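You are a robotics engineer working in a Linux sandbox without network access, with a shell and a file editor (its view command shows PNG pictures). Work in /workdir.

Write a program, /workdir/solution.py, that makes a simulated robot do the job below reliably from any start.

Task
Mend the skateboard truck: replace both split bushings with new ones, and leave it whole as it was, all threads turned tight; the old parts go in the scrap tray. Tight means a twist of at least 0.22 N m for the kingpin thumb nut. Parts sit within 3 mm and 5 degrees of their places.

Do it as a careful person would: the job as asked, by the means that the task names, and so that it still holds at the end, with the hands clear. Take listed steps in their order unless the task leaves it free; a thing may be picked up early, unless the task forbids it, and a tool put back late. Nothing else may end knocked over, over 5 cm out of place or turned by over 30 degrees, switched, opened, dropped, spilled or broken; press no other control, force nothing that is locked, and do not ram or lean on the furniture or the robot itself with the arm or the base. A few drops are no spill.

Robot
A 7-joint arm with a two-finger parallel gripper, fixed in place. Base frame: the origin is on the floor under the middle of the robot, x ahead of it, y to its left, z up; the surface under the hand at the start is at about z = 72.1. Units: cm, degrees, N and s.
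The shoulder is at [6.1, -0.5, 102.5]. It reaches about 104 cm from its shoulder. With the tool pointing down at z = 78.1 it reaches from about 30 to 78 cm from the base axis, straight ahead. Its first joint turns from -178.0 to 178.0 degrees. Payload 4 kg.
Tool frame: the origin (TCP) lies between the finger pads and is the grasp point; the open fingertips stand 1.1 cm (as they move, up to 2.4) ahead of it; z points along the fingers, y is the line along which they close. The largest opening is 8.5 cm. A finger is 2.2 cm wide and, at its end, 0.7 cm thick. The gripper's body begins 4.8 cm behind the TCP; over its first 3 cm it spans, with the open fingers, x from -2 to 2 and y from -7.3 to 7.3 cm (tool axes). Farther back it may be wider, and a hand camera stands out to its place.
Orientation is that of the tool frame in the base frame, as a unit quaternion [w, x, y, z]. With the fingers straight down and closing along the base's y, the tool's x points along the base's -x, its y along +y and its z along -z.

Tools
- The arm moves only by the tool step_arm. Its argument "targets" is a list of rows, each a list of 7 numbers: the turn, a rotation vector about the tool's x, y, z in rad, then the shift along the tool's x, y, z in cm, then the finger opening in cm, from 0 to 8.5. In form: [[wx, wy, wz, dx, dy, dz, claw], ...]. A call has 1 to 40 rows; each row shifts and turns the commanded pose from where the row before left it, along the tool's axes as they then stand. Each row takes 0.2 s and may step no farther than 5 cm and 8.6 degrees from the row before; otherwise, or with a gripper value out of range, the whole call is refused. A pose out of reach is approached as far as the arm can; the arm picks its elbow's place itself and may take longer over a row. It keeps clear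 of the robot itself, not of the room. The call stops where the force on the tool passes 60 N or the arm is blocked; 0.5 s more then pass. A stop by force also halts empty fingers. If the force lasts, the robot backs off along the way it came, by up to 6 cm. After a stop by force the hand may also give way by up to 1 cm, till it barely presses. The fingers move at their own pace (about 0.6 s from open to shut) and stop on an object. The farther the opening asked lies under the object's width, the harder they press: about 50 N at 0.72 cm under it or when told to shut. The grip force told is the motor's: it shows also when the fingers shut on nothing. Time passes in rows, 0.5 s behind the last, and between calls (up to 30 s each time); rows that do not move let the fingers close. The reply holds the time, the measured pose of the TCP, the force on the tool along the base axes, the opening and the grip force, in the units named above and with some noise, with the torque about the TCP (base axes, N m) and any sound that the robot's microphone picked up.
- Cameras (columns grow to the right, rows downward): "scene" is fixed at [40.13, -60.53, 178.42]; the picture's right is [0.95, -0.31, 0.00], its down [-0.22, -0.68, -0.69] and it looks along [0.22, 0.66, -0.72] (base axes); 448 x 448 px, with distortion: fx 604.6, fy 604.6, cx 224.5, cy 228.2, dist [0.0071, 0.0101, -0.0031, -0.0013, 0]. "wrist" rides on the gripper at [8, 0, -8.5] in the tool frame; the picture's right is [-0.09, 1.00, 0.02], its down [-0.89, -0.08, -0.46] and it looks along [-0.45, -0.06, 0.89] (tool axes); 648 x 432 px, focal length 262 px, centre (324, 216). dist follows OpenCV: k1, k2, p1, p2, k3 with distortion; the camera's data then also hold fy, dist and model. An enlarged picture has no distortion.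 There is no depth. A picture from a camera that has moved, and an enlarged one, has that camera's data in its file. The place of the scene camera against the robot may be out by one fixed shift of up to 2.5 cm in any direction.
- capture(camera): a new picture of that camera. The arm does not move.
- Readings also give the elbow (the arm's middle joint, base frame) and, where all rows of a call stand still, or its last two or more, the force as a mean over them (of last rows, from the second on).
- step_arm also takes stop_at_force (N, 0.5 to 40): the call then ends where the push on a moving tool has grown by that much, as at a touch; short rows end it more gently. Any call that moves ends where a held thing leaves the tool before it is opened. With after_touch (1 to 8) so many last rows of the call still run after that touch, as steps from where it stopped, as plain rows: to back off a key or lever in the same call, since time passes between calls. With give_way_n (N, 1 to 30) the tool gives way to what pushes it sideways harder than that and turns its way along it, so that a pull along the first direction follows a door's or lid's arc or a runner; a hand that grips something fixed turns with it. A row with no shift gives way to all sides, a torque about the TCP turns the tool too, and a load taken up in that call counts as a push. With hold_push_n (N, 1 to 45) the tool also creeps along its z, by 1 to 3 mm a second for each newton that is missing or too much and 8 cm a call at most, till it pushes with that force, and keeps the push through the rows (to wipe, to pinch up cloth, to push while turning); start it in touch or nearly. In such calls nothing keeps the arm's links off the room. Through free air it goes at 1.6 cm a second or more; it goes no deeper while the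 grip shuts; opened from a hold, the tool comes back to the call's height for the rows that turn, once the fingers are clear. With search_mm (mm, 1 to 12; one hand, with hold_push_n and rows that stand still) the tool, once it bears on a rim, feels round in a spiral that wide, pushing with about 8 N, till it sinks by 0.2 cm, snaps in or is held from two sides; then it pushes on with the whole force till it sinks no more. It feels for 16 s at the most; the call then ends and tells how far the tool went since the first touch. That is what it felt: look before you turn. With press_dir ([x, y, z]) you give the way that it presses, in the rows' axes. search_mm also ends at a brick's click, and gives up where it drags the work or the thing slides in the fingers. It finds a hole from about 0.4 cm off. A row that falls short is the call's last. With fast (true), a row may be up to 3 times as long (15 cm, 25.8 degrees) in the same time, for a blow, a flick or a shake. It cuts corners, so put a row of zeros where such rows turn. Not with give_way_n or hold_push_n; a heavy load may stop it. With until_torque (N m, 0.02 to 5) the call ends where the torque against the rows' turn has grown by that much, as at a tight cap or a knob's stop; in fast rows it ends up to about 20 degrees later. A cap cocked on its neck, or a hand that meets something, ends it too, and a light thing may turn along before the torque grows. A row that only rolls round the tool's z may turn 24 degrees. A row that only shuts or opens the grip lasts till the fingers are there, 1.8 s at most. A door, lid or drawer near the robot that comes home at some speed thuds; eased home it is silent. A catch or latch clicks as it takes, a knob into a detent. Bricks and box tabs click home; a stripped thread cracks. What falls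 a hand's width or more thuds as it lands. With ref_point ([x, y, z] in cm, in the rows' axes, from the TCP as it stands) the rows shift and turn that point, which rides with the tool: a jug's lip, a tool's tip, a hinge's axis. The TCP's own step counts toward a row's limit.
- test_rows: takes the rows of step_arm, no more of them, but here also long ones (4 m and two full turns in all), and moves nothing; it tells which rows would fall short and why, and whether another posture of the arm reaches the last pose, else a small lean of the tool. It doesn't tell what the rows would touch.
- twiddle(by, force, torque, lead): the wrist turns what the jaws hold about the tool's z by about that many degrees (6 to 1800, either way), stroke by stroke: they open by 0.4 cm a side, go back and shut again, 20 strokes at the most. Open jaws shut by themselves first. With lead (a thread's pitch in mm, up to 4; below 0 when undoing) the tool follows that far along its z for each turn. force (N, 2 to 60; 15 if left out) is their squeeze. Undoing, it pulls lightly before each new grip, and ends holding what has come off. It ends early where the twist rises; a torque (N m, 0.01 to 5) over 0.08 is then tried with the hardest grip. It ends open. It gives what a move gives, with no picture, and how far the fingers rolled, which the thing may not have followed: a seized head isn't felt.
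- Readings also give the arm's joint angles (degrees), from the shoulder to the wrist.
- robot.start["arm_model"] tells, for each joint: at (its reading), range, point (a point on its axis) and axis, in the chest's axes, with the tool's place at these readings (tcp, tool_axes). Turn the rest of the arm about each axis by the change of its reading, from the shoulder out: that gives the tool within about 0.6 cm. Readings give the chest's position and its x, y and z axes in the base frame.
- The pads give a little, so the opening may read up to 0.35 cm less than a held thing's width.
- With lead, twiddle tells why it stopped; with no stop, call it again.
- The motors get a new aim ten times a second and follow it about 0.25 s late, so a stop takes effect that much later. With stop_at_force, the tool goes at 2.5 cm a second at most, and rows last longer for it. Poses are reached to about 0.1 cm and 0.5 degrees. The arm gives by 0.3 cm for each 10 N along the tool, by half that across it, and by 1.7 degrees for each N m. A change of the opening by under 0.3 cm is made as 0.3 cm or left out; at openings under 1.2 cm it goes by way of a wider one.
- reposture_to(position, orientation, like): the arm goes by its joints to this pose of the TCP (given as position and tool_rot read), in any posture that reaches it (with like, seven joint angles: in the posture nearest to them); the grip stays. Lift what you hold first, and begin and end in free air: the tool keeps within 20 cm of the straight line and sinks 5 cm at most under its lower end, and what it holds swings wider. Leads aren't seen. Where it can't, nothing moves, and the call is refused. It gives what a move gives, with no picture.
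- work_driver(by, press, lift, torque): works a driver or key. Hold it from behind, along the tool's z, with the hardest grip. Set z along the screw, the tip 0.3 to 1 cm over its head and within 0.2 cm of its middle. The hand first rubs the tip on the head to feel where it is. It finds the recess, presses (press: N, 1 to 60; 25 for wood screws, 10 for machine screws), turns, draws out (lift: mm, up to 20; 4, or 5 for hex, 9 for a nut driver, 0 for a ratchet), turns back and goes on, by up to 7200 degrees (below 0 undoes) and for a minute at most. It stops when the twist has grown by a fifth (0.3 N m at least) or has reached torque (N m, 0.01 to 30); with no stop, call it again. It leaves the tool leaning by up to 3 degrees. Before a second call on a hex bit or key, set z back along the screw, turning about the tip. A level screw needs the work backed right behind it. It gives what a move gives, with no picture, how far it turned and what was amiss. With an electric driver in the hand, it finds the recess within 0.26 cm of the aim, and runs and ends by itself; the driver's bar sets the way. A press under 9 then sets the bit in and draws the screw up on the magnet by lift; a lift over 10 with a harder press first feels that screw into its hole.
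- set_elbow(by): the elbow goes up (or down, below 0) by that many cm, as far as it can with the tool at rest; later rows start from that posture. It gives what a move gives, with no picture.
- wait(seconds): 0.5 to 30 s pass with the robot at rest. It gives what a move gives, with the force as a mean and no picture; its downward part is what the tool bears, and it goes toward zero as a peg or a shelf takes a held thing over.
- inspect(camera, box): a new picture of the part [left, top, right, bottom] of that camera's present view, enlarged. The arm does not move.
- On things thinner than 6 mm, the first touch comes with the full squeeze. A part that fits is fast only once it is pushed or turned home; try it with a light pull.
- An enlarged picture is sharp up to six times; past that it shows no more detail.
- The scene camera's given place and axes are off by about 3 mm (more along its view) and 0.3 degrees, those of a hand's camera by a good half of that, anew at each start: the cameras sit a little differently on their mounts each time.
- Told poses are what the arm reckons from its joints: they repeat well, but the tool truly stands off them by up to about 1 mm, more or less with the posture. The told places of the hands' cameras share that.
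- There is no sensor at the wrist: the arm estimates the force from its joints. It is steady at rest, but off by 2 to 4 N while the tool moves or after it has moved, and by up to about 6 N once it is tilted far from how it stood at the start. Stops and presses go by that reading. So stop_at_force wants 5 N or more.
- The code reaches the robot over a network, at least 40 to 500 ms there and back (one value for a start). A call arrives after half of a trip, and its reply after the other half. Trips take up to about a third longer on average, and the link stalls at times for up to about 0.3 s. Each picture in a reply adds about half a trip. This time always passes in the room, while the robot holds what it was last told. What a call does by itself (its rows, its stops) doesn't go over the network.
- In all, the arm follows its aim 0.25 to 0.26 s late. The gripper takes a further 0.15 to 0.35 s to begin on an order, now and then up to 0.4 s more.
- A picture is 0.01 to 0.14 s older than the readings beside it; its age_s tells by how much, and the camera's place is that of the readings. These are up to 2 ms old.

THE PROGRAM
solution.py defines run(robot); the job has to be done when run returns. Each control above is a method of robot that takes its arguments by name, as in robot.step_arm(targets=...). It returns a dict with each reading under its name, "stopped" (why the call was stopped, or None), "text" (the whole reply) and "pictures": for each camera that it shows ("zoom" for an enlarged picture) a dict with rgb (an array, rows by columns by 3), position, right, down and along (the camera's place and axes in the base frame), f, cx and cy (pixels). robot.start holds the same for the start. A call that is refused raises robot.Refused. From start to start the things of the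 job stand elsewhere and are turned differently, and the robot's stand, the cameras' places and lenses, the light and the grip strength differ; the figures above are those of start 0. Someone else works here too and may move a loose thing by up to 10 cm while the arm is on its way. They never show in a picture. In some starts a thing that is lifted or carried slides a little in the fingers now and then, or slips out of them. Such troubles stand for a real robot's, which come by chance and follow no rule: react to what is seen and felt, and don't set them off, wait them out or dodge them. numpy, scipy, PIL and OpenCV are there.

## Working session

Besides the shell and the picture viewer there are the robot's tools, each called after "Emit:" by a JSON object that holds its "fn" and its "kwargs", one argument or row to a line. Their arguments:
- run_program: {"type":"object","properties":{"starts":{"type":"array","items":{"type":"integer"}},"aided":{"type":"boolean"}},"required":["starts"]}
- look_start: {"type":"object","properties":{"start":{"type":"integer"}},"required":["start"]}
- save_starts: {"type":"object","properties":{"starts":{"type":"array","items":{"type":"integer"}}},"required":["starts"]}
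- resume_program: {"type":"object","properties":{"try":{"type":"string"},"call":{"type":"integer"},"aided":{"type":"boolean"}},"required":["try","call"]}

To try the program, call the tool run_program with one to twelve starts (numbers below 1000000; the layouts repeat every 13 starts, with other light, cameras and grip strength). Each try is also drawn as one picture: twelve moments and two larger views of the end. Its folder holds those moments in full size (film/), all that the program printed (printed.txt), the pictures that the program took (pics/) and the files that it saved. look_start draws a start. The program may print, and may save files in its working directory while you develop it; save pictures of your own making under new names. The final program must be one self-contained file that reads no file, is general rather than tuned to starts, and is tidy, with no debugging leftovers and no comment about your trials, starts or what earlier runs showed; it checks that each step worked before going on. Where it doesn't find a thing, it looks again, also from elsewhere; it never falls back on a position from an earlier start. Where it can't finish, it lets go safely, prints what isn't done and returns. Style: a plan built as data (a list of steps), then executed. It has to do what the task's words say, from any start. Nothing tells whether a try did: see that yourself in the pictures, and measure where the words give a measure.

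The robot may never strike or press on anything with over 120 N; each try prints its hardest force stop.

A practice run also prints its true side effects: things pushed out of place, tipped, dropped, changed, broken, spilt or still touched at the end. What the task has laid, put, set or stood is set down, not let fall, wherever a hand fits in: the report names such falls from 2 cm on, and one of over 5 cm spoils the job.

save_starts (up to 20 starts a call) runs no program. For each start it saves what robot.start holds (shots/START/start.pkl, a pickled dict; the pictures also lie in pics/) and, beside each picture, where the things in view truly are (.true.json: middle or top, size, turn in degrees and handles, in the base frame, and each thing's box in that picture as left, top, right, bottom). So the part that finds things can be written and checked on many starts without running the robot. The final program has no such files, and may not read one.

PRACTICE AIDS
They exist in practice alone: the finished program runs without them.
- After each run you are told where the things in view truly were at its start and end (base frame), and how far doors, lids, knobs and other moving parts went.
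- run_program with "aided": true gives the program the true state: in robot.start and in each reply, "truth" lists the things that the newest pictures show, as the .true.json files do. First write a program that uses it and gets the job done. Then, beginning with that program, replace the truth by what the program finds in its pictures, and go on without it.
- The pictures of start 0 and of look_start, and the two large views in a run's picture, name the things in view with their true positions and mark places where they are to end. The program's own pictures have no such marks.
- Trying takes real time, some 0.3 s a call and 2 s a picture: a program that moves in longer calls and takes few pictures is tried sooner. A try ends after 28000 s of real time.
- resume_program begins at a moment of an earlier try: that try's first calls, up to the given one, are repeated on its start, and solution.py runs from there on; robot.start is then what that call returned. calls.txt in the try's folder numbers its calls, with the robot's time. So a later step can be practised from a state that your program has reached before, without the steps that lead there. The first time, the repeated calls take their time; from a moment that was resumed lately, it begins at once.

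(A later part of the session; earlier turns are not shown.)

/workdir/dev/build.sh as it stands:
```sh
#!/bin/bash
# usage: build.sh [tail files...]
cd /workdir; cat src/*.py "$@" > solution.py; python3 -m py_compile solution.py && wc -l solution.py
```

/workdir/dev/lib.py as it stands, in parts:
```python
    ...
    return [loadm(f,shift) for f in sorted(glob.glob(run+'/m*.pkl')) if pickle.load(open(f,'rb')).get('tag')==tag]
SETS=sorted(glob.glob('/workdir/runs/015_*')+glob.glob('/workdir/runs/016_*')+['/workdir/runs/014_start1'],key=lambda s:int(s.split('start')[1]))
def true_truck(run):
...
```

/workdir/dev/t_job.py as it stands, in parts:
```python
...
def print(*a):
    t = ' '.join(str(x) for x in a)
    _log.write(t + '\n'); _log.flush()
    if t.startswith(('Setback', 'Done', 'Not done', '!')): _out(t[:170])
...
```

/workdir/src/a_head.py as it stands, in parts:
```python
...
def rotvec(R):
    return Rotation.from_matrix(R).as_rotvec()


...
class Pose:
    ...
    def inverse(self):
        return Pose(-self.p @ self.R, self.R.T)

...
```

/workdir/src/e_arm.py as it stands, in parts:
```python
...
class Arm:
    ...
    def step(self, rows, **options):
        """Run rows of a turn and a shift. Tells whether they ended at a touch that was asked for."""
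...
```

```bash
cd /workdir && sed -i "s#+glob.glob('/workdir/runs/016_\*')##" dev/lib.py && cut -c1-220 runs/016_start0/log.txt
```

```text
STEP find the truck with the split bushings call 0
   .2 reposture_to{'position': [47.981445159359424, 1.3345113035804892, 110.0], 'orientation': [1.3410598090067394e-18, 0.9997601406379206, 0.02190116872783953, -6.121765280736685e-17], 'like': [1.5931608182636126, 20, 0
   .3 r13 t12 [ 65.84  -0.62 101.26] J7 4 [24.3  0.7] F [0.7, -1.3, -0.8] gap 8.51 0.1  
   .5 r7 t22 [ 71.17  -4.83 101.53] J7 11 [24.   1.4] F [1.7, -1.2, -0.4] gap 8.51 0.0  
   .7 r9 t25 [ 70.56   7.13 101.43] J7 -5 [24.5  0.9] F [-0.5, -1.4, -1.0] gap 8.51 0.1  
  M sightings TRUCK [8, 6] 0.71 [73.17  2.97 80.35] yaw -1.3 z [-0.2 -0.4 57.3] |  | err [ 0.07  0.07 -4.35] y-91.0 t0
   .9 r12 t31 [ 71.1  -10.43  95.92] J7 18 [24.1  1.3] F [2.0, 0.4, 0.5] gap 8.51 0.1  
STEP measure the truck call 10
   .11 r18 t36 [73.15  2.95 90.43] J7 81 [ 0.2 -0.1] F [0.1, 1.1, 0.6] gap 4.83 0.1  
  M measure_truck NUT [12] 0.86 [73.15  2.82 84.74] yaw 70.0 z [ 0.   0.  57.3] | truck [-0.01 -0.15  4.39] yaw 71.3 z [ 0.   0.  57.3] | err [ 0.05 -0.08  0.04] y-91.0 t0
   .13 r16 t41 [73.11  2.91 90.47] J7 -4 [-0.3  0.3] F [0.3, 1.5, 1.1] gap 4.83 0.0  
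  M measure_truck NUT [14] 0.92 [73.09  2.9  84.76] yaw -1.5 z [ 0.  -0.  57.3] | truck [-0.08 -0.07  4.41] yaw -0.2 z [ 0.  -0.  57.3] | err [-0.01  0.    0.06] y-91.0 t0
   .15 r16 t46 [73.2   3.01 90.48] J7 -89 [ 0.4 -0.1] F [0.6, -0.3, 0.8] gap 4.83 0.0  
  M measure_truck NUT [16] 0.93 [73.2   2.97 84.73] yaw -0.7 z [-0.  -0.  57.3] | truck [ 0.03 -0.01  4.38] yaw 0.6 z [-0.  -0.  57.3] | err [0.1  0.07 0.03] y-91.0 t0
   .17 r2 t49 [73.19  3.01 90.47] J7 -89 [ 0.4 -0.1] F [0.6, -0.3, 0.7] gap 0.57 0.0  
   .18 r18{'stop_at_force': 7} t53 [73.2   2.99 88.14] J7 -89 [ 0.2 -0.1] F [-0.8, 0.9, 2.0] gap 0.61 0.5 stopped in row 16: the force on the tool changed by as much as was asked; the commanded pose now lies on the r 
   .19 r5 t55 [73.2   2.95 91.28] J7 -90 [0. 0.] F [0.4, 0.4, -0.4] gap 4.83 0.1  
  M measure_truck HANGER [20] 0.71 [73.26  6.08 82.95] yaw -1.3 z [-0.   0.  57.3] | truck [0.03 3.11 2.6 ] yaw -0.0 z [-0.   0.  57.3] | err [0.06 0.98 0.25] y-91.0 t0
TRUCK [73.17  2.89 80.4 ] yaw -1.3 z [ 0.   0.  57.3] [ 0.08  0.02 -0.04]
STEP find the scrap tray call 20
   .21 r22 t61 [80.26 23.94 97.57] J7 -0 [22.7  7.8] F [-0.2, -0.2, -0.6] gap 8.51 0.0  
   .23 r8 t65 [81.01 18.71 89.67] J7 6 [22.6  8.3] F [2.4, -0.8, 1.0] gap 8.51 0.0  
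   .25 r9 t68 [76.9  30.09 89.73] J7 -6 [22.6  8.3] F [1.2, -2.0, 0.4] gap 8.51 0.1  
  M sightings SCRAP_TRAY [26, 24] 0.83 [80.86 26.87 72.21] yaw 104.6 z [-0.3 -0.2 57.3] | truck [ 7.14 24.15 -8.19] yaw 105.9 z [-0.3 -0.2 57.3] | err [ 0.06  0.07 -1.39] y-75.0 t0
STEP find the spares tray call 26
   .27 r11 t72 [63.35 24.19 97.39] J7 -1 [22.2 10.3] F [0.4, -0.8, -1.2] gap 8.51 0.0  
   .29 r9 t75 [54.26 23.31 89.5 ] J7 -13 [22.7  9.1] F [0.7, 0.5, 1.4] gap 8.51 0.1  
   .31 r9 t78 [58.84 12.14 89.55] J7 6 [22.   8.8] F [0.9, -0.1, -1.1] gap 8.51 0.1  
  M sightings SPARES_TRAY [32, 30] 0.52 [58.34 19.94 71.34] yaw 87.3 z [-1.4  4.9 57.1] | truck [-15.21  16.71  -9.06] yaw 88.6 z [-1.6  4.9 57.1] | err [ 0.14 -0.16 -1.36] y-93.0 t0
STEP find a new bushing call 32
   .33 r10 t82 [63.05 24.48 90.38] J7 -4 [22.2 10.5] F [-0.7, -0.9, 1.1] gap 8.51 0.1  
   .35 r8 t86 [60.81 17.31 88.27] J7 4 [13.3  6. ] F [1.3, 0.6, -0.4] gap 8.51 0.1  
   .36 r10{'stop_at_force': 12} t89 [60.84 17.33 83.53] J7 3 [13.4  6.5] F [1.0, 0.8, 0.6] gap 8.51 0.1  
   .38 r10 t92 [55.73 28.17 83.5 ] J7 -12 [13.3  6. ] F [2.8, 0.0, -1.1] gap 8.51 0.0  
  M sightings NEW_BUSHING [39, 37] 0.83 [58.93 24.24 73.36] yaw -0.0 z [-0.1 -0.2 57.3] | truck [-14.72  21.03  -7.04] yaw 1.3 z [-0.1 -0.2 57.3] | err [0.03 0.04 0.16] y16.0 t0
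STEP find a second new bushing call 39
   .40 r9 t96 [63.02 24.42 90.43] J7 -3 [21.8 10.4] F [0.7, -1.5, -0.2] gap 8.51 0.2  
   .42 r9 t100 [54.1  23.69 83.47] J7 -11 [13.9  5.8] F [0.3, -0.7, -1.7] gap 8.51 0.1  
   .44 r9 t103 [58.43 12.49 89.19] J7 5 [14.   5.6] F [1.1, -0.2, -0.7] gap 8.51 0.1  
   .45 r12{'stop_at_force': 12} t106 [58.53 12.47 83.4 ] J7 4 [13.7  5.1] F [2.4, -0.2, -0.3] gap 8.51 0.0  
  M sightings NEW_BUSHING [46, 43] 0.83 [57.03 19.61 73.34] yaw 0.0 z [-0.1 -0.2 57.3] | truck [-16.51  16.35  -7.06] yaw 1.3 z [-0.1 -0.2 57.3] | err [0.03 0.01 0.14] y-124.0 t0
STEP undo the thumb nut and lay it aside call 46
   .47 r23 t112 [73.06  2.81 89.8 ] J7 -87 [-0.1  0.2] F [0.2, 0.3, 0.4] gap 4.83 0.1  
   .48 r2{'stop_at_force': 12} t114 [73.21  2.9  89.12] J7 -87 [-0.1  0.2] F [-0.4, 0.0, 0.8] gap 4.83 0.0  
  M glimpse NUT [49] 0.87 [73.17  2.89 84.82] yaw -1.4 z [-0.  -0.  57.3] | truck [-0.    0.    4.41] yaw -0.1 z [-0.  -0.  57.3] | err [ 0.07 -0.01  0.12] y-91.0 t0
   .50 r3 t116 [73.22  2.88 89.22] J7 -87 [-0.2 -0.3] F [0.4, 0.6, 0.5] gap 4.83 0.0  
   .51 r3 t117 [73.22  2.88 89.23] J7 -87 [-0.2 -0.3] F [0.5, 0.5, 0.6] gap 4.83 0.1  
   .52 r3 t119 [73.13  2.93 89.23] J7 -87 [-0.2 -0.3] F [0.3, 0.3, 1.0] gap 4.83 0.0  
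   .53 r3 t120 [73.21  2.88 89.24] J7 -87 [-0.2 -0.3] F [-0.2, 0.4, 1.3] gap 4.83 0.2  
   .54 r12{'stop_at_force': 10} t123 [73.19  2.89 86.97] J7 -87 [0.  0.2] F [-0.4, -0.6, 0.1] gap 4.83 0.0  
   .55 r3 t125 [73.18  2.89 86.94] J7 -86 [0.4 0.1] F [-0.5, -0.5, 0.3] gap 4.83 0.1  
   .56 twiddle{'by': -720, 'lead': -1.5, 'force': 40} t197 [73.15  2.94 87.41] J7 81 [0.4 0.4] F [-0.4, 0.2, 1.2] gap 4.75 0.0  ['fingers rolled: -720.0', 'strokes: 6']
   .57 r26 t203 [73.14  2.92 86.97] J7 -87 [0.2 0.2] F [1.0, 1.0, 0.8] gap 4.75 0.0  
   .58 r3 t204 [73.14  2.92 86.96] J7 -87 [0.2 0.2] F [1.0, 0.9, 0.7] gap 4.75 0.1  
   .59 r3 t205 [73.22  2.87 86.94] J7 -87 [0.2 0.2] F [1.6, 1.0, 1.2] gap 4.75 0.1  
   .60 r3 t207 [73.12  2.91 86.98] J7 -87 [0.2 0.2] F [1.3, 0.5, 1.5] gap 4.75 0.0  
  M glimpse NUT [61] 0.79 [73.17  2.89 85.13] yaw -1.6 z [-0.1  0.  57.3] | truck [-0.    0.    4.73] yaw -0.3 z [-0.1  0.  57.3] | err [ 0.07 -0.01  0.13] y-91.0 t0
   .62 r3 t209 [73.23  2.88 86.91] J7 -87 [0.2 0.2] F [1.1, 0.5, 1.5] gap 4.75 0.0  
   .63 r3 t211 [73.23  2.88 86.93] J7 -87 [0.2 0.2] F [1.1, 0.6, 1.4] gap 4.75 0.0  
   .64 r3 t212 [73.11  2.91 87.03] J7 -87 [-0.  -0.5] F [1.0, -0.1, 0.6] gap 4.75 0.0  
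   .65 r3 t214 [73.11  2.91 87.04] J7 -87 [-0.  -0.5] F [0.9, 0.0, 0.6] gap 4.75 0.1  
   .66 twiddle{'by': -720, 'lead': -1.5, 'force': 40} t276 [73.13  2.93 87.31] J7 81 [ 0.4 -0.6] F [0.8, 0.7, -0.6] gap 4.75 0.0  ['fingers rolled: -720.0', 'strokes: 5']
   .67 r27 t283 [73.13  2.91 87.06] J7 -87 [ 0.2 -0.1] F [0.6, -0.2, -1.0] gap 4.75 0.0  
   .68 r3 t284 [73.23  2.86 86.97] J7 -87 [ 0.2 -0.1] F [1.1, -0.4, -0.8] gap 4.75 0.1  
   .69 r3 t285 [73.13  2.91 86.99] J7 -87 [ 0.2 -0.1] F [1.1, -0.6, -0.9] gap 4.75 0.0  
   .70 r3 t287 [73.13  2.91 86.97] J7 -87 [ 0.2 -0.1] F [1.1, -0.7, -0.9] gap 4.75 0.1  
  M glimpse NUT [71] 0.79 [73.17  2.89 85.41] yaw -1.8 z [-0.1  0.  57.3] | truck [-0.   -0.    5.01] yaw -0.5 z [-0.1  0.  57.3] | err [ 0.07 -0.01  0.11] y-92.0 t0
   .72 r3 t289 [73.21  2.88 86.95] J7 -87 [-0.3  0.2] F [1.1, -1.1, -1.3] gap 4.75 0.0  
   .73 r3 t291 [73.21  2.88 86.96] J7 -87 [-0.3  0.2] F [1.2, -0.8, -1.4] gap 4.75 0.1  
   .74 r3 t292 [73.12  2.91 86.99] J7 -87 [-0.3  0.2] F [1.3, -1.2, -1.6] gap 4.75 0.1  
   .75 r3 t294 [73.23  2.86 86.96] J7 -87 [-0.3  0.2] F [0.7, -1.3, -1.3] gap 4.75 0.1  
   .76 twiddle{'by': -720, 'lead': -1.5, 'force': 40} t357 [73.18  2.91 87.31] J7 82 [-0.6 -0.4] F [0.3, 0.6, -1.3] gap 4.75 0.1  ['fingers rolled: -720.0', 'strokes: 5']
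   .77 r27 t364 [73.2   2.89 87.1 ] J7 -87 [0.2 0.1] F [-1.5, 0.0, 0.9] gap 4.75 0.1  
   .78 r3 t365 [73.19  2.88 86.98] J7 -87 [0.2 0.1] F [-1.4, -0.1, 1.1] gap 4.75 0.0  
  M glimpse NUT [79] 0.69 [73.17  2.89 85.72] yaw -2.1 z [-0.1  0.  57.3] | truck [-0.    0.    5.32] yaw -0.9 z [-0.1  0.  57.3] | err [ 0.07 -0.01  0.12] y-92.0 t0
   .80 r3 t367 [73.11  2.91 87.3 ] J7 -87 [-0.4 -0.2] F [-0.5, 0.4, 1.0] gap 4.75 0.1  
   .81 r3 t369 [73.19  2.86 87.29] J7 -87 [-0.4 -0.2] F [0.1, 0.9, 0.6] gap 4.75 0.0  
   .82 r3 t370 [73.19  2.87 87.3 ] J7 -87 [-0.4 -0.2] F [0.1, 1.0, 0.5] gap 4.75 0.1  
   .83 r3 t372 [73.19  2.99 87.22] J7 -87 [-0.4 -0.2] F [-0.6, 0.5, -0.1] gap 4.75 0.0  
   .84 twiddle{'by': -720, 'lead': -1.5, 'force': 40} t383 [73.24  2.87 87.83] J7 157 [-0.  -0.3] F [1.1, -0.5, -1.1] gap 3.19 49.9 it has come off its thread and is still held ['fingers rolled: -260.0', 'strokes: 2']
   .85 r2 t384 [73.24  2.88 87.81] J7 157 [-0.  -0.3] F [1.3, -0.6, -1.1] gap 3.19 49.8  
   .86 r2{'stop_at_force': 40} t386 [73.24  2.88 88.27] J7 157 [-0.  -0.2] F [0.8, -0.4, -1.9] gap 3.19 49.4  
  M see_grip NUT [87] 0.85 [73.19  2.9  86.75] yaw -100.5 z [ 0.2  0.5 57.3] | hand [0.03 0.05 1.52] yaw -90.8 z [ -0.3   0.1 -57.3] | err [-0.01  0.    0.05] y168.0 t1
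   .88 r40 t395 [ 57.17 -11.62  76.45] J7 -38 [-0.  -0.3] F [1.2, 0.7, -1.1] gap 3.19 49.3  
   .89 r7 t398 [ 55.94 -12.72  76.76] J7 -52 [ 0.1 -0.1] F [0.9, 0.5, -0.3] gap 3.19 50.1  
  M see_grip NUT [90] 0.89 [ 55.93 -12.78  75.22] yaw -1.8 z [-0.3 -0.2 57.3] | hand [0.02 0.07 1.54] yaw -89.3 z [ -0.2  -0.3 -57.3] | err [0.03 0.02 0.02] y-92.0 t0
   .91 r4 t400 [ 55.86 -12.71  75.83] J7 -51 [ 0.1 -0.1] F [1.0, -0.4, -1.1] gap 3.19 50.3  
   .92 r10{'stop_at_force': 7} t403 [ 55.83 -12.61  74.67] J7 -50 [ 0.1 -0.1] F [-0.4, -0.6, -0.6] gap 3.19 50.1 stopped in row 10: the force on the tool changed by as much as was asked; the commanded pose now lies on th
   .93 r2 t404 [ 55.85 -12.62  74.66] J7 -50 [-0.3  0. ] F [0.1, -0.6, -0.8] gap 4.83 0.0  
   .94 r6 t406 [ 55.84 -12.61  77.53] J7 -52 [-0.3  0. ] F [0.8, -0.9, -1.7] gap 4.83 0.1  
  M glimpse NUT [95] 0.93 [ 55.87 -12.68  73.12] yaw 69.7 z [-0.3 -0.1 57.3] | truck [-16.95 -15.96  -7.28] yaw 71.0 z [-0.3 -0.1 57.3] | err [0.07 0.02 0.02] y-92.0 t0
STEP scrap the upper split bushing call 95
   .96 r17 t411 [73.2   2.78 89.54] J7 -82 [0.3 0.2] F [0.3, 1.2, -1.1] gap 3.91 0.1  
   .97 r3{'stop_at_force': 12} t413 [73.22  2.92 88.4 ] J7 -83 [-0.4 -0.1] F [1.3, -0.3, -1.8] gap 3.91 0.0  
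  M glimpse OLD_BUSHING [98] 0.73 [73.17  2.89 83.13] yaw -1.3 z [-0.  -0.  57.3] | truck [ 0.   -0.    2.73] yaw -0.0 z [-0.  -0.  57.3] | err [ 0.07 -0.01  0.03] y-91.0 t0
   .99 r3 t415 [73.13  2.86 88.39] J7 -82 [0.3 0.2] F [1.1, -0.5, -0.8] gap 3.91 0.0  
   .100 r3 t416 [73.13  2.85 88.39] J7 -82 [0.3 0.2] F [1.1, -0.4, -0.6] gap 3.91 0.0  
   .101 r3 t418 [73.13  2.85 88.39] J7 -82 [0.3 0.2] F [1.0, -0.5, -0.8] gap 3.91 0.2  
   .102 r3 t419 [73.27  2.92 88.47] J7 -82 [0.3 0.2] F [1.3, -0.5, -0.9] gap 3.91 0.0  
   .103 r18{'stop_at_force': 10} t424 [73.04  3.   85.02] J7 -82 [ 0.1 -0.2] F [0.9, 1.1, 0.5] gap 3.91 0.0  
   .104 r3 t425 [73.2   2.81 84.99] J7 -82 [-0.4 -0.1] F [0.6, 1.4, 0.0] gap 3.91 0.0  
   .105 r3 t427 [73.2   2.92 84.95] J7 -82 [-0.4 -0.1] F [0.1, 1.0, 0.6] gap 3.91 0.0  
   .106 r3 t428 [73.2   2.93 84.95] J7 -82 [-0.4 -0.1] F [0.2, 1.0, 0.8] gap 3.91 0.1  
   .107 r3 t429 [73.16  2.83 85.03] J7 -82 [-0.4 -0.1] F [0.6, 1.1, 0.1] gap 3.91 0.0  
   .108 r2 t432 [73.15  2.83 85.01] J7 -82 [-0.4 -0.1] F [0.6, 1.2, 0.2] gap 2.28 29.1  
   .109 r12{'stop_at_force': 40} t435 [73.14  2.83 88.43] J7 -83 [-0.4 -0.1] F [1.3, 1.1, 0.8] gap 2.28 29.2  
  M see_grip OLD_BUSHING [110] 0.76 [73.13  2.92 86.57] yaw -1.3 z [-0.2  0.3 57.3] | hand [ 0.02 -0.1   1.86] yaw -90.2 z [ -0.6   0.2 -57.3] | err [0.03 0.02 0.07] y-91.0 t0
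   .111 r29 t442 [80.44 26.85 80.45] J7 5 [14.2  5.2] F [0.7, -1.7, 0.8] gap 2.28 29.1  
  M glimpse SCRAP_TRAY [112] 0.81 [80.82 26.85 72.21] yaw -75.4 z [-0.5  0.2 57.3] | truck [ 7.1  24.12 -8.19] yaw -74.1 z [-0.5  0.1 57.3] | err [ 0.02  0.05 -1.39] y-75.0 t0
   .113 r29{'stop_at_force': 7} t450 [80.54 26.87 75.3 ] J7 5 [14.   5.2] F [0.0, -0.1, 1.9] gap 2.28 29.5 stopped in row 29: the force on the tool changed by as much as was asked; the commanded pose now lies on the r 
   .114 r2 t451 [80.51 26.84 75.28] J7 5 [14.   5.2] F [0.0, -0.2, 1.4] gap 3.91 0.0  
   .115 r6 t453 [79.88 26.58 77.89] J7 6 [14.   5.2] F [-0.9, -1.1, -0.4] gap 3.91 0.1  
  M glimpse OLD_BUSHING [116] 0.80 [81.03 26.93 73.3 ] yaw 0.0 z [ 0.1 -0.3 57.3] | truck [ 7.32 24.21 -7.1 ] yaw 1.3 z [ 0.1 -0.3 57.3] | err [ 0.03 -0.07  0.1 ] y18.0 t0
STEP lift off the hanger and lay it aside call 116
   .117 r16 t458 [70.39  6.11 90.13] J7 0 [-0.1  0.1] F [0.6, 0.4, 0.9] gap 4.22 0.1  
   .118 r4{'stop_at_force': 12} t460 [70.29  6.16 88.41] J7 1 [-0.1  0.1] F [0.6, 0.0, 1.7] gap 4.22 0.2  
  M glimpse HANGER [119] 0.78 [73.25  6.08 82.98] yaw -1.3 z [-0.2 -0.2 57.3] | truck [0.01 3.19 2.58] yaw -0.1 z [-0.2 -0.2 57.3] | err [0.05 0.98 0.28] y-91.0 t0
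   .120 r3 t462 [70.29  6.17 88.42] J7 1 [ 0.5 -0.1] F [0.2, -1.3, 1.2] gap 4.22 0.1  
   .121 r3 t464 [70.29  6.17 88.41] J7 1 [ 0.5 -0.1] F [0.3, -1.1, 1.3] gap 4.22 0.0  
   .122 r3 t465 [70.24  6.09 88.37] J7 1 [ 0.5 -0.1] F [0.0, -1.2, 1.5] gap 4.22 0.0  
   .123 r3 t467 [70.24  6.09 88.37] J7 1 [ 0.5 -0.1] F [0.1, -1.2, 1.5] gap 4.22 0.1  
   .124 r23{'stop_at_force': 10} t472 [70.29  6.04 83.78] J7 2 [ 0.1 -0. ] F [1.2, 1.6, 2.2] gap 4.22 0.0  
   .125 r3 t474 [70.25  6.21 83.86] J7 2 [ 0.1 -0. ] F [0.9, 1.2, 2.2] gap 4.22 0.1  
   .126 r3 t475 [70.38  6.17 83.74] J7 2 [ 0.1 -0. ] F [0.7, 1.5, 1.7] gap 4.22 0.0  
   .127 r3 t477 [70.28  6.24 83.89] J7 2 [ 0.1 -0. ] F [0.6, 1.2, 1.7] gap 4.22 0.1  
   .128 r3 t478 [70.34  6.09 83.8 ] J7 2 [ 0.1 -0. ] F [0.3, 1.4, 1.3] gap 4.22 0.0  
   .129 r2 t480 [70.34  6.09 83.81] J7 2 [0.2 0.5] F [0.8, 0.8, 1.8] gap 3.04 49.5  
   .130 r14{'stop_at_force': 40} t483 [70.27  6.05 87.76] J7 1 [0.1 0.5] F [1.0, -0.3, -1.9] gap 3.04 49.6  
  M see_grip HANGER [131] 0.77 [73.18  6.04 86.93] yaw -1.1 z [-0.  -0.2 57.3] | hand [-2.91 -0.04  0.83] yaw -0.4 z [  0.1   0.3 -57.3] | err [-0.02  0.94  0.33] y-91.0 t0
   .132 r27 t490 [50.4  -1.6  78.02] J7 88 [-14.6   0.2] F [-0.2, 0.5, -2.8] gap 3.04 49.9  
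   .133 r1{'stop_at_force': 12} t492 [50.29 -1.43 77.94] J7 88 [-15.1   0.3] F [0.0, 1.4, -2.7] gap 3.04 49.0  
  M see_grip HANGER [134] 0.71 [50.03  1.52 77.22] yaw 89.7 z [14.3  0.3 55.5] | hand [-2.95 -0.09  0.74] yaw -0.4 z [  0.6   0.8 -57.3] | err [-0.87  0.02  0.52] y0.0 t15
   .135 r6 t494 [50.41 -3.58 77.93] J7 90 [-17.6   0.7] F [0.9, 1.2, -2.0] gap 3.04 49.8  
   .136 r2{'stop_at_force': 12} t496 [50.35 -3.51 77.12] J7 89 [-17.7  -0. ] F [0.6, -0.3, -1.7] gap 3.04 49.2  
   .137 r10{'stop_at_force': 7} t498 [50.33 -3.52 75.87] J7 90 [-17.5   0.5] F [0.1, 1.2, -2.8] gap 3.04 49.6 stopped in row 10: the force on the tool changed by as much as was asked; the commanded pose now lies on the r
   .138 r2 t500 [50.35 -3.53 75.9 ] J7 89 [-17.5   0.5] F [0.1, 1.2, -0.9] gap 4.07 0.0  
   .139 r7 t502 [51.51 -3.56 79.51] J7 90 [-17.5   0.5] F [1.2, 2.1, -0.9] gap 4.07 0.0  
  M glimpse HANGER [140] 0.69 [50.1  -0.55 75.11] yaw 89.0 z [16.8 -0.5 54.8] | truck [-22.98  -3.96  -5.29] yaw 90.3 z [16.8 -0.1 54.8] | err [-0.8   0.05  0.61] y-1.0 t17
STEP scrap the lower split bushing call 140
   .141 r33 t512 [73.2   2.96 89.42] J7 -82 [-0.3  0. ] F [2.9, 0.0, 1.3] gap 3.8 0.0  
   .142 r3{'stop_at_force': 12} t514 [73.12  2.9  88.35] J7 -82 [ 0.2 -0.2] F [1.9, 0.0, 1.5] gap 3.8 0.1  
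  M glimpse OLD_BUSHING [143] 0.79 [73.17  2.89 81.07] yaw -1.3 z [ 0.  -0.  57.3] | truck [ 0.   -0.    0.67] yaw 0.0 z [ 0.  -0.  57.3] | err [ 0.07 -0.01 -0.03] y-91.0 t0
   .144 r3 t516 [73.16  2.89 88.45] J7 -82 [0.  0.2] F [1.8, 0.3, 1.1] gap 3.8 0.1  
   .145 r3 t517 [73.16  2.89 88.44] J7 -82 [0.  0.2] F [1.8, 0.3, 0.9] gap 3.8 0.1  
   .146 r3 t519 [73.16  2.87 88.35] J7 -82 [0.  0.2] F [1.8, 0.2, 1.2] gap 3.8 0.1  
   .147 r3 t520 [73.16  2.87 88.36] J7 -82 [0.  0.2] F [1.8, 0.4, 1.0] gap 3.8 0.1  
   .148 r28{'stop_at_force': 10} t527 [73.22  2.88 83.03] J7 -80 [-0.2  0.3] F [0.6, 2.2, -0.4] gap 3.8 0.0  
   .149 r3 t528 [73.14  2.91 83.02] J7 -80 [ 0.2 -0.4] F [0.9, 2.2, 0.2] gap 3.8 0.1  
   .150 r3 t530 [73.13  2.91 83.  ] J7 -80 [ 0.2 -0.4] F [1.0, 2.3, 0.2] gap 3.8 0.1  
   .151 r3 t531 [73.21  2.88 82.88] J7 -80 [ 0.2 -0.4] F [1.1, 2.1, 0.5] gap 3.8 0.1  
   .152 r3 t532 [73.21  2.91 83.01] J7 -80 [ 0.2 -0.4] F [0.8, 2.1, 0.6] gap 3.8 0.1  
   .153 r2 t535 [73.18  2.91 83.02] J7 -80 [ 0.3 -0.3] F [0.4, 1.4, 2.9] gap 2.28 29.6  
   .154 r19{'stop_at_force': 40} t539 [73.18  2.95 88.5 ] J7 -82 [ 0.2 -0.4] F [1.5, 0.7, 0.1] gap 2.28 29.9  
  M see_grip OLD_BUSHING [155] 0.75 [73.18  2.97 86.58] yaw -1.3 z [ 0.1  0.1 57.3] | hand [-0.01 -0.02  1.92] yaw -90.2 z [  0.4  -0.3 -57.3] | err [-0.02 -0.03  0.08] y-91.0 t0
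Setback (scrap the lower split bushing): there is no free place for it in reach
   .156 r6{'stop_at_force': 20} t542 [73.17  2.93 89.49] J7 -82 [ 0.2 -0.4] F [1.2, 0.5, -0.2] gap 2.28 29.7  
  M see_grip OLD_BUSHING [157] 0.75 [73.15  2.93 87.59] yaw -1.3 z [ 0.4  0.2 57.3] | hand [ 0.01 -0.01  1.9 ] yaw -90.2 z [  0.7  -0.2 -57.3] | err [0.05 0.03 0.09] y-91.0 t0
Setback (scrap the lower split bushing): there is no free place for it in reach
   .158 r6{'stop_at_force': 20} t545 [73.19  2.95 90.5 ] J7 -83 [ 0.2 -0.4] F [0.7, 0.6, -0.1] gap 2.28 29.5  
  M see_grip OLD_BUSHING [159] 0.75 [73.18  2.96 88.63] yaw -1.3 z [ 0.3  0.2 57.3] | hand [-0.   -0.02  1.87] yaw -90.2 z [  0.6  -0.2 -57.3] | err [-0.02 -0.04  0.03] y-91.0 t0
Setback (scrap the lower split bushing): there is no free place for it in reach
   .160 r6{'stop_at_force': 20} t548 [73.15  2.97 91.54] J7 -83 [ 0.2 -0.4] F [0.4, 1.2, 0.7] gap 2.28 29.6  
  M see_grip OLD_BUSHING [161] 0.77 [73.16  2.98 89.69] yaw -1.3 z [ 0.1  0.2 57.3] | hand [-0.02 -0.02  1.85] yaw -90.2 z [  0.4  -0.2 -57.3] | err [ 0.06 -0.02  0.09] y-91.0 t0
Setback (scrap the lower split bushing): there is no free place for it in reach
   .162 r6{'stop_at_force': 20} t551 [73.17  3.   92.53] J7 -83 [ 0.2 -0.4] F [0.0, 0.6, 0.5] gap 2.28 29.3  
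  M see_grip OLD_BUSHING [163] 0.77 [73.16  2.95 90.69] yaw -1.3 z [ 0.2  0.4 57.3] | hand [-0.    0.04  1.84] yaw -90.2 z [  0.4  -0.  -57.3] | err [ 0.06 -0.05  0.09] y-91.0 t0
Setback (scrap the lower split bushing): there is no free place for it in reach
   .164 r6{'stop_at_force': 20} t554 [73.17  2.99 93.58] J7 -84 [ 0.2 -0.4] F [0.4, 0.1, 0.3] gap 2.28 29.7  
  M see_grip OLD_BUSHING [165] 0.78 [73.17  2.98 91.75] yaw -1.3 z [ 0.2  0.2 57.3] | hand [-0.01 -0.    1.83] yaw -90.2 z [  0.5  -0.2 -57.3] | err [-0.03 -0.02  0.05] y-91.0 t0
Setback (scrap the lower split bushing): there is no free place for it in reach
   .166 r6{'stop_at_force': 20} t556 [73.15  2.96 94.58] J7 -84 [ 0.3 -0.3] F [0.3, 0.0, -0.6] gap 2.28 29.8  
  M see_grip OLD_BUSHING [167] 0.77 [73.16  2.97 92.73] yaw -1.3 z [ 0.1  0.5 57.3] | hand [-0.01 -0.02  1.85] yaw -90.2 z [  0.4   0.2 -57.3] | err [ 0.06 -0.03  0.13] y-91.0 t0
Setback (scrap the lower split bushing): there is no free place for it in reach
   .168 r6{'stop_at_force': 20} t559 [73.13  3.02 95.61] J7 -85 [ 0.2 -0.4] F [-1.1, 0.4, -0.4] gap 2.28 29.3  
  M see_grip OLD_BUSHING [169] 0.77 [73.15  2.99 93.76] yaw -1.3 z [ 0.   0.4 57.3] | hand [-0.03  0.02  1.85] yaw -90.2 z [  0.3   0.  -57.3] | err [ 0.05 -0.01  0.06] y-91.0 t0
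Setback (scrap the lower split bushing): there is no free place for it in reach
   .170 r6{'stop_at_force': 20} t562 [73.14  2.96 96.59] J7 -86 [ 0.2 -0.4] F [-0.8, 1.2, -1.0] gap 2.28 29.1  
  M see_grip OLD_BUSHING [171] 0.77 [73.17  2.98 94.76] yaw -1.3 z [-0.1  0.3 57.3] | hand [-0.02 -0.02  1.83] yaw -90.2 z [  0.2  -0.1 -57.3] | err [ 0.07 -0.02  0.06] y-91.0 t0
   .172 r37 t571 [ 51.73 -16.62  76.78] J7 -42 [-0.2  0. ] F [1.5, 0.8, -0.9] gap 2.28 29.5  
  M see_grip OLD_BUSHING [173] 0.77 [ 51.72 -16.63  74.94] yaw -1.1 z [ 0.5  0.  57.3] | hand [-0.    0.01  1.84] yaw -90.2 z [  0.3   0.1 -57.3] | err [ 0.02 -0.03  0.04] y-91.0 t1
   .174 r4 t573 [ 51.74 -16.69  75.95] J7 -41 [-0.2  0. ] F [0.7, 1.4, -1.1] gap 2.28 29.0  
   .175 r10{'stop_at_force': 7} t576 [ 51.77 -16.59  74.76] J7 -41 [0. 0.] F [1.6, 1.1, 0.2] gap 2.28 29.4 stopped in row 9: the force on the tool changed by as much as was asked; the commanded pose now lies on the ro 
   .176 r2 t578 [ 51.77 -16.6   74.76] J7 -40 [-0.  -0.2] F [1.7, 1.0, -0.6] gap 3.91 0.0  
   .177 r6 t580 [ 51.7  -16.6   77.36] J7 -42 [ 0.1 -0.1] F [2.1, 0.3, 0.4] gap 3.91 0.1  
  M glimpse OLD_BUSHING [178] 0.80 [ 51.77 -16.6   72.9 ] yaw 0.0 z [-0.3  0.2 57.3] | truck [-20.95 -19.97  -7.5 ] yaw 1.3 z [-0.3  0.2 57.3] | err [-0.03 -0.    0.1 ] y-91.0 t0
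   .179 r28 t587 [ 60.69   1.16 101.31] J7 12 [24.2  1.8] F [1.5, -1.1, -1.8] gap 8.51 0.0  
Not done: scrap the lower split bushing; fit the new lower bushing; fit the hanger; fit the new upper bushing; set the thumb nut on the thread; turn the thumb nut tight; check on the scrap tray; check that the upper spli
```

```bash
cd /workdir && ls runs/016_start0 | head -20; ls runs/016_start0/film; tail -30 runs/016_start6/log.txt | cut -c1-220
```

```text
calls.txt
film
film.png
fits.pkl
log.txt
m004.pkl
m006.pkl
m008.pkl
m010.pkl
m012.pkl
m014.pkl
m016.pkl
m020.pkl
m022.pkl
m024.pkl
m026.pkl
m028.pkl
m030.pkl
m032.pkl
m034.pkl
00_0s.png
01_22s.png
02_42s.png
03_61s.png
04_82s.png
05_103s.png
06_119s.png
07_276s.png
08_383s.png
09_450s.png
10_527s.png
11_587s.png
   .21 r22 t53 [40.48 71.34 96.81] J7 -3 [10.7 21.8] F [0.3, -1.8, -1.6] gap 8.52 0.1  
   .23 r8 t56 [44.42 70.6  89.02] J7 2 [ 9.8 21.8] F [0.0, 0.0, -1.4] gap 8.52 0.0  
   .25 r9 t58 [33.52 75.38 88.93] J7 -8 [ 9.8 22.5] F [1.4, -0.5, -0.5] gap 8.52 0.1  
  M sightings SCRAP_TRAY [26, 24] 0.74 [39.64 74.11 71.14] yaw 139.9 z [-0.3 -0.6 57.3] | truck [ 8.65 26.44 -8.22] yaw 96.0 z [-0.6 -0.2 57.3] | err [-0.06  0.01 -1.46] y-40.0 t0
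STEP find the spares tray call 26
   .27 r12 t62 [28.14 59.5  96.8 ] J7 -6 [ 8.5 22.8] F [1.3, 0.2, 0.2] gap 8.52 0.0  
   .29 r7 t64 [27.4  59.1  88.88] J7 -14 [10.1 21.6] F [-0.5, -0.4, -0.3] gap 8.52 0.0  
   .31 r9 t67 [38.21 54.07 88.87] J7 0 [10.4 21.8] F [0.8, 0.0, -0.8] gap 8.52 0.0  
  M sightings SPARES_TRAY [32, 30] 0.75 [33.63 57.64 71.07] yaw 135.7 z [-0.3 -0.2 57.3] | truck [-7.1  18.73 -8.28] yaw 91.9 z [-0.4  0.  57.3] | err [-0.07 -0.06 -0.63] y-44.0 t0
STEP find a new bushing call 32
   .33 r9 t69 [27.85 59.01 89.78] J7 -8 [ 8.3 22.8] F [1.2, -0.8, -2.2] gap 8.52 0.1  
   .35 r7 t72 [24.41 57.46 82.46] J7 -18 [ 9.7 22.2] F [0.6, 0.3, -0.5] gap 8.52 0.1  
   .37 r9 t75 [35.43 52.8  88.25] J7 -2 [ 9.4 22.2] F [1.1, 0.0, -2.8] gap 8.52 0.0  
   .38 r12{'stop_at_force': 12} t78 [35.29 52.78 82.42] J7 -4 [ 9.4 22.2] F [2.0, -0.3, -0.7] gap 8.52 0.1  
  M sightings NEW_BUSHING [39, 36] 0.83 [30.93 56.75 72.32] yaw -0.0 z [-0.1  0.2 57.3] | truck [-9.66 19.96 -7.03] yaw -43.9 z [ 0.1  0.2 57.3] | err [-0.07 -0.05  0.12] y-59.0 t0
STEP find a second new bushing call 39
   .40 r10 t81 [27.95 58.9  89.74] J7 -10 [ 8.5 22.8] F [2.0, 0.0, -1.1] gap 8.52 0.0  
   .42 r7 t84 [28.91 55.45 82.49] J7 -19 [11.2 21.7] F [-0.1, -0.6, -0.4] gap 8.52 0.0  
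   .44 r9 t86 [39.55 49.9  88.24] J7 -3 [11.5 21.2] F [0.3, 0.0, -2.6] gap 8.52 0.0  
   .45 r12{'stop_at_force': 12} t89 [39.53 49.97 85.48] J7 -4 [11.8 21.1] F [-0.5, -0.7, -0.4] gap 8.57 0.2 stopped in row 9: the force on the tool changed by as much as was asked; the commanded pose now lies on the ro 
Setback (find a second new bushing): something was in the hand's way
   .46 r7{'stop_at_force': 20} t91 [38.94 48.77 88.17] J7 -2 [11.5 21.3] F [1.5, -0.7, -1.9] gap 8.52 0.0  
   .47 r11 t93 [27.99 59.01 89.77] J7 -11 [ 8.4 22.7] F [0.4, -1.1, -0.9] gap 8.52 0.1  
   .49 r7 t96 [28.92 55.43 82.41] J7 -20 [11.3 21.3] F [1.2, 0.5, -0.3] gap 8.52 0.0  
   .51 r9 t99 [39.52 49.83 88.26] J7 -4 [11.5 21.4] F [0.6, 0.6, -0.4] gap 8.52 0.0  
   .52 r12{'stop_at_force': 12} t101 [39.55 50.08 85.09] J7 -5 [11.9 21.6] F [-0.9, 1.6, 0.6] gap 8.57 0.0 stopped in row 10: the force on the tool changed by as much as was asked; the commanded pose now lies on the r 
Setback (find a second new bushing): something was in the hand's way
   .53 r6{'stop_at_force': 20} t103 [39.   48.68 87.78] J7 -4 [11.4 21.5] F [1.8, 0.1, -1.8] gap 8.52 0.0  
   .54 r11 t106 [ 43.61  41.55 100.56] J7 -6 [16.2 18.1] F [1.1, -0.9, -1.0] gap 8.52 0.1  
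Not done: find a second new bushing; undo the thumb nut and lay it aside; scrap the upper split bushing; lift off the hanger and lay it aside; scrap the lower split bushing; fit the new lower bushing; fit the hanger; fit
```

```bash
cd /workdir && grep -n -A28 "STEP scrap the lower" runs/016_start9/log.txt | cut -c1-200 | tail -18; grep -n -A30 "STEP scrap the upper" runs/016_start9/log.txt | cut -c1-200 | grep -A8 "see_grip"; tail -5 runs/016_start9/printed.txt | cut -c1-300
```

```text
138-   .139 r31 t506 [75.75 46.93 79.85] J7 52 [14.5 33.1] F [0.6, -0.7, 2.0] gap 2.29 59.2  
139-  M glimpse SCRAP_TRAY [140] 0.88 [76.84 50.99 71.23] yaw 81.5 z [ 0.1  0.1 57.3] | truck [ 7.68 31.36 -8.24] yaw 76.3 z [ 0.1  0.1 57.3] | err [-0.06 -0.11 -1.47] y-99.0 t0
140-   .141 r29{'stop_at_force': 7} t513 [75.76 46.86 74.26] J7 54 [14.8 32.8] F [0.2, 0.4, 1.3] gap 2.29 59.2  
141-Setback (scrap the lower split bushing): it did not come to stand where it should
142-   .142 r6{'stop_at_force': 20} t515 [75.78 46.89 75.23] J7 54 [14.8 32.8] F [0.5, -0.7, 1.2] gap 2.29 59.0  
143-  M see_grip OLD_BUSHING [143] 0.78 [76.28 48.   73.84] yaw 156.0 z [-15.2 -32.8  44.5] | hand [-0.01  0.07  1.84] yaw -90.3 z [  0.4   0.2 -57.3] | err [-0.02 -0.1  -0.06] y67.0 t40
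144-   .144 r9 t518 [75.87 46.9  79.94] J7 52 [14.6 33. ] F [0.8, 0.2, 1.4] gap 2.29 59.4  
145-  M glimpse SCRAP_TRAY [145] 0.88 [76.86 50.97 71.22] yaw 81.4 z [ 0.   0.2 57.3] | truck [ 7.7  31.35 -8.26] yaw 76.3 z [ 0.1  0.2 57.3] | err [-0.04 -0.13 -1.48] y-99.0 t0
146-   .146 r29{'stop_at_force': 7} t526 [75.85 46.92 74.35] J7 54 [14.5 33. ] F [0.3, 0.1, 2.2] gap 2.29 59.2  
147-Setback (scrap the lower split bushing): it did not come to stand where it should
148-   .147 r6{'stop_at_force': 20} t528 [75.84 46.9  75.36] J7 54 [14.6 33. ] F [-0.3, -0.7, -1.1] gap 2.29 59.0  
149-  M see_grip OLD_BUSHING [148] 0.80 [76.35 48.02 73.99] yaw 156.0 z [-15.  -33.1  44.3] | hand [0.   0.08 1.84] yaw -90.4 z [  0.3   0.3 -57.3] | err [ 0.05 -0.08 -0.01] y66.0 t40
150-   .149 r9 t531 [75.89 46.92 79.92] J7 51 [14.5 33. ] F [-0.5, -0.4, 1.6] gap 2.29 59.3  
151-  M glimpse SCRAP_TRAY [150] 0.88 [76.85 51.   71.23] yaw -98.5 z [ 0.1  0.1 57.3] | truck [ 7.69 31.37 -8.24] yaw -103.7 z [ 0.1  0.1 57.3] | err [-0.05 -0.1  -1.47] y-99.0 t0
152-   .151 r29{'stop_at_force': 7} t538 [75.95 46.94 74.3 ] J7 54 [14.8 32.8] F [-0.4, -0.2, 2.6] gap 2.29 59.1  
153-Setback (scrap the lower split bushing): it did not come to stand where it should
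154-   .152 r6{'stop_at_force': 20} t540 [75.93 46.91 75.36] J7 54 [14.9 32.7] F [0.4, 0.0, 0.7] gap 2.29 58.9  
155-  M see_grip OLD_BUSHING [153] 0.77 [76.4  48.05 73.98] yaw 156.5 z [-15.1 -33.1  44.2] | hand [-0.04  0.08  1.84] yaw -90.7 z [  0.    0.5 -57.3] | err [-0.   -0.15 -0.02] y67.0 t39
95-  M see_grip OLD_BUSHING [98] 0.72 [72.02 19.02 85.62] yaw 5.1 z [-0.1 -0.1 57.3] | hand [ 0.   -0.01  1.85] yaw -90.2 z [  0.5   0.1 -57.3] | err [-0.08 -0.08  0.02] y-85.0 t0
96-   .99 r35 t411 [76.  50.5 79.3] J7 1 [21.  15.4] F [-1.4, -0.2, -0.2] gap 2.29 56.7  
97-  M glimpse SCRAP_TRAY [100] 0.85 [76.82 50.95 71.22] yaw 81.4 z [ 0.3  0.3 57.3] | truck [ 7.65 31.33 -8.26] yaw 76.3 z [ 0.3  0.3 57.3] | err [ 0.02 -0.05 -1.48] y-99.0 t0
98-   .101 r28{'stop_at_force': 7} t418 [76.07 50.56 74.41] J7 1 [20.9 15.4] F [-0.6, -0.2, 1.9] gap 2.29 56.5 stopped in row 28: the force on the tool changed by as much as was asked; the commanded p
99-   .102 r2 t419 [76.05 50.55 74.41] J7 1 [20.9 15.4] F [-0.9, -0.6, 1.5] gap 3.88 0.1  
100-   .103 r6 t421 [74.93 49.67 77.12] J7 1 [20.9 15.4] F [-0.6, 0.7, 1.1] gap 3.88 0.0  
101-  M glimpse OLD_BUSHING [104] 0.73 [77.15 51.33 72.36] yaw -0.0 z [ 0.1  0.1 57.3] | truck [ 8.01 31.68 -7.12] yaw -5.1 z [ 0.1  0.1 57.3] | err [ 0.05 -0.07  0.06] y34.0 t0
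102-STEP lift off the hanger and lay it aside call 104
103-   .105 r19 t427 [68.73 22.02 89.29] J7 -12 [0.1 0. ] F [-0.5, 1.1, -0.5] gap 4.15 0.0  
Setback (scrap the lower split bushing): it did not come to stand where it should
Setback (scrap the lower split bushing): it did not come to stand where it should
Setback (scrap the lower split bushing): it did not come to stand where it should
Setback (scrap the lower split bushing): it did not come to stand where it should
Not done: scrap the lower split bushing; fit the new lower bushing; fit the hanger; fit the new upper bushing; set the thumb nut on the thread; turn the thumb nut tight; 
```

View /workdir/runs/016_start9/film.png

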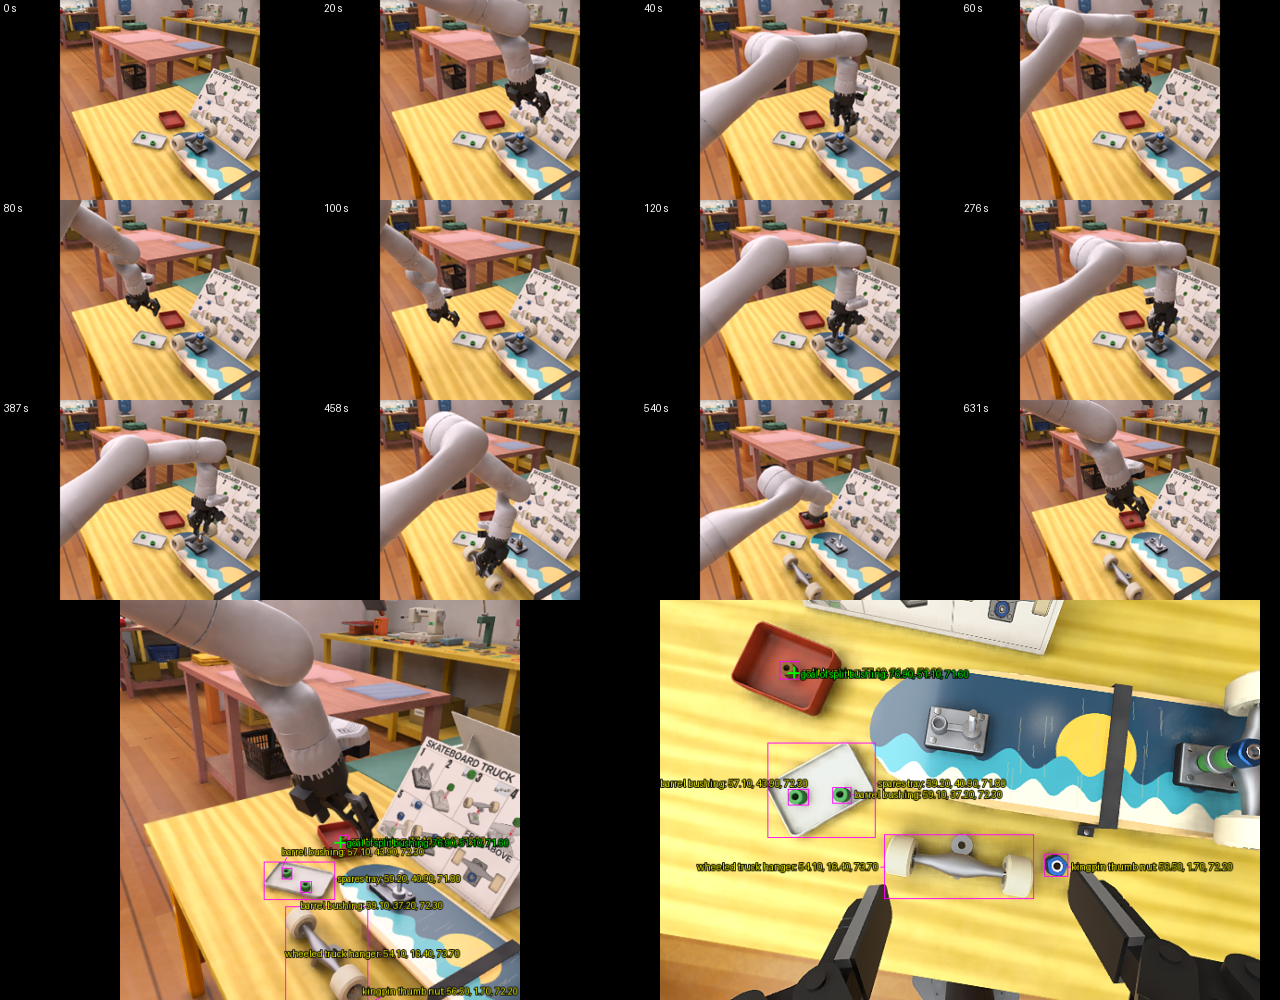

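```bash
cd /workdir && cat > dev/t_noise.py <<'EOF'


def run(robot):
    np.set_printoptions(precision=3, suppress=True, linewidth=200)
    arm = Arm(robot)
    C = [arm.tool]
    out = open('log.txt', 'w')
    def go(rows, tag='', **kw):
        rows = np.array(rows, float)
        arm.step(rows, **kw)
        for r in rows: C[0] = C[0] @ Pose(r[3:], Rotation.from_rotvec(r[:3]).as_matrix())
        e = C[0].inverse() @ arm.tool
        print(tag, arm.tool.p, 'e', e.p, np.degrees(rotvec(e.R)), file=out)
    Z = [0]*6
    go([[0,0,0,-2.5,-1.5,1]]*10 + [Z]*2, 'far')
    for i in range(3): go([Z]*2, 'rest')
    for d in (0.02, 0.05, 0.11, 0.2):
        for i in range(8): go([[0,0,0,d,0,0], Z, Z], 'x %s' % d)
    for i in range(8): go([[0,0,0,0,0,0.2*(-1)**i]]*5, 'feel', stop_at_force=8)
    for i in range(8): go([[0,0,0,0,0,0.2*(-1)**i]]*5 + [Z]*2, 'z')
    for i in range(6): go([[0,0,0,0,0,0.05*(-1)**i]]*10 + [Z]*2, 'z slow')
    for i in range(6): go([[0,0,0,0,0,0.2*(-1)**i]]*5 + [Z]*8, 'z rest8')
EOF
dev/build.sh dev/t_noise.py
```

```text
1200 solution.py
```

Emit:
{"fn": "run_program", "kwargs": {
  "starts": [0],
  "aided": true
}}

```text
start 0: the program ran to its end; ended at 126 s after 64 calls; force stops 0; side effects: none; picture: runs/017_start0/film.png
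truly, at the start (base frame, cm): barrel bushing middle [58.9, 24.2, 73.2], turned 16.0 degrees; wheeled truck hanger middle [73.2, 5.1, 82.7], turned -91.0 degrees; barrel bushing middle [57.0, 19.6, 73.2], turned -124.0 degrees; kingpin thumb nut middle [73.1, 2.9, 84.7], turned -91.0 degrees; split bushing middle [73.1, 2.9, 83.1], turned -91.0 degrees; scrap tray inside top [80.8, 26.8, 72.5], turned -75.0 degrees; spares tray middle [58.2, 20.1, 72.7], turned -93.0 degrees
truly, at the end (base frame, cm): barrel bushing middle [58.9, 24.2, 73.2], turned 16.0 degrees; wheeled truck hanger middle [73.2, 5.1, 82.7], turned -91.0 degrees; barrel bushing middle [57.0, 19.6, 73.2], turned -124.0 degrees; kingpin thumb nut middle [73.1, 2.9, 84.7], turned -91.0 degrees; split bushing middle [73.1, 2.9, 81.1], turned -91.0 degrees; split bushing middle [73.1, 2.9, 83.1], turned -91.0 degrees; scrap tray inside top [80.8, 26.8, 72.5], turned -75.0 degrees; spares tray middle [58.2, 20.1, 72.7], turned -93.0 degrees; scrap tray middle [80.8, 26.8, 73.6], turned -75.0 degrees; truck leaflet middle [101.9, 14.5, 85.4], turned -85.0 degrees
```

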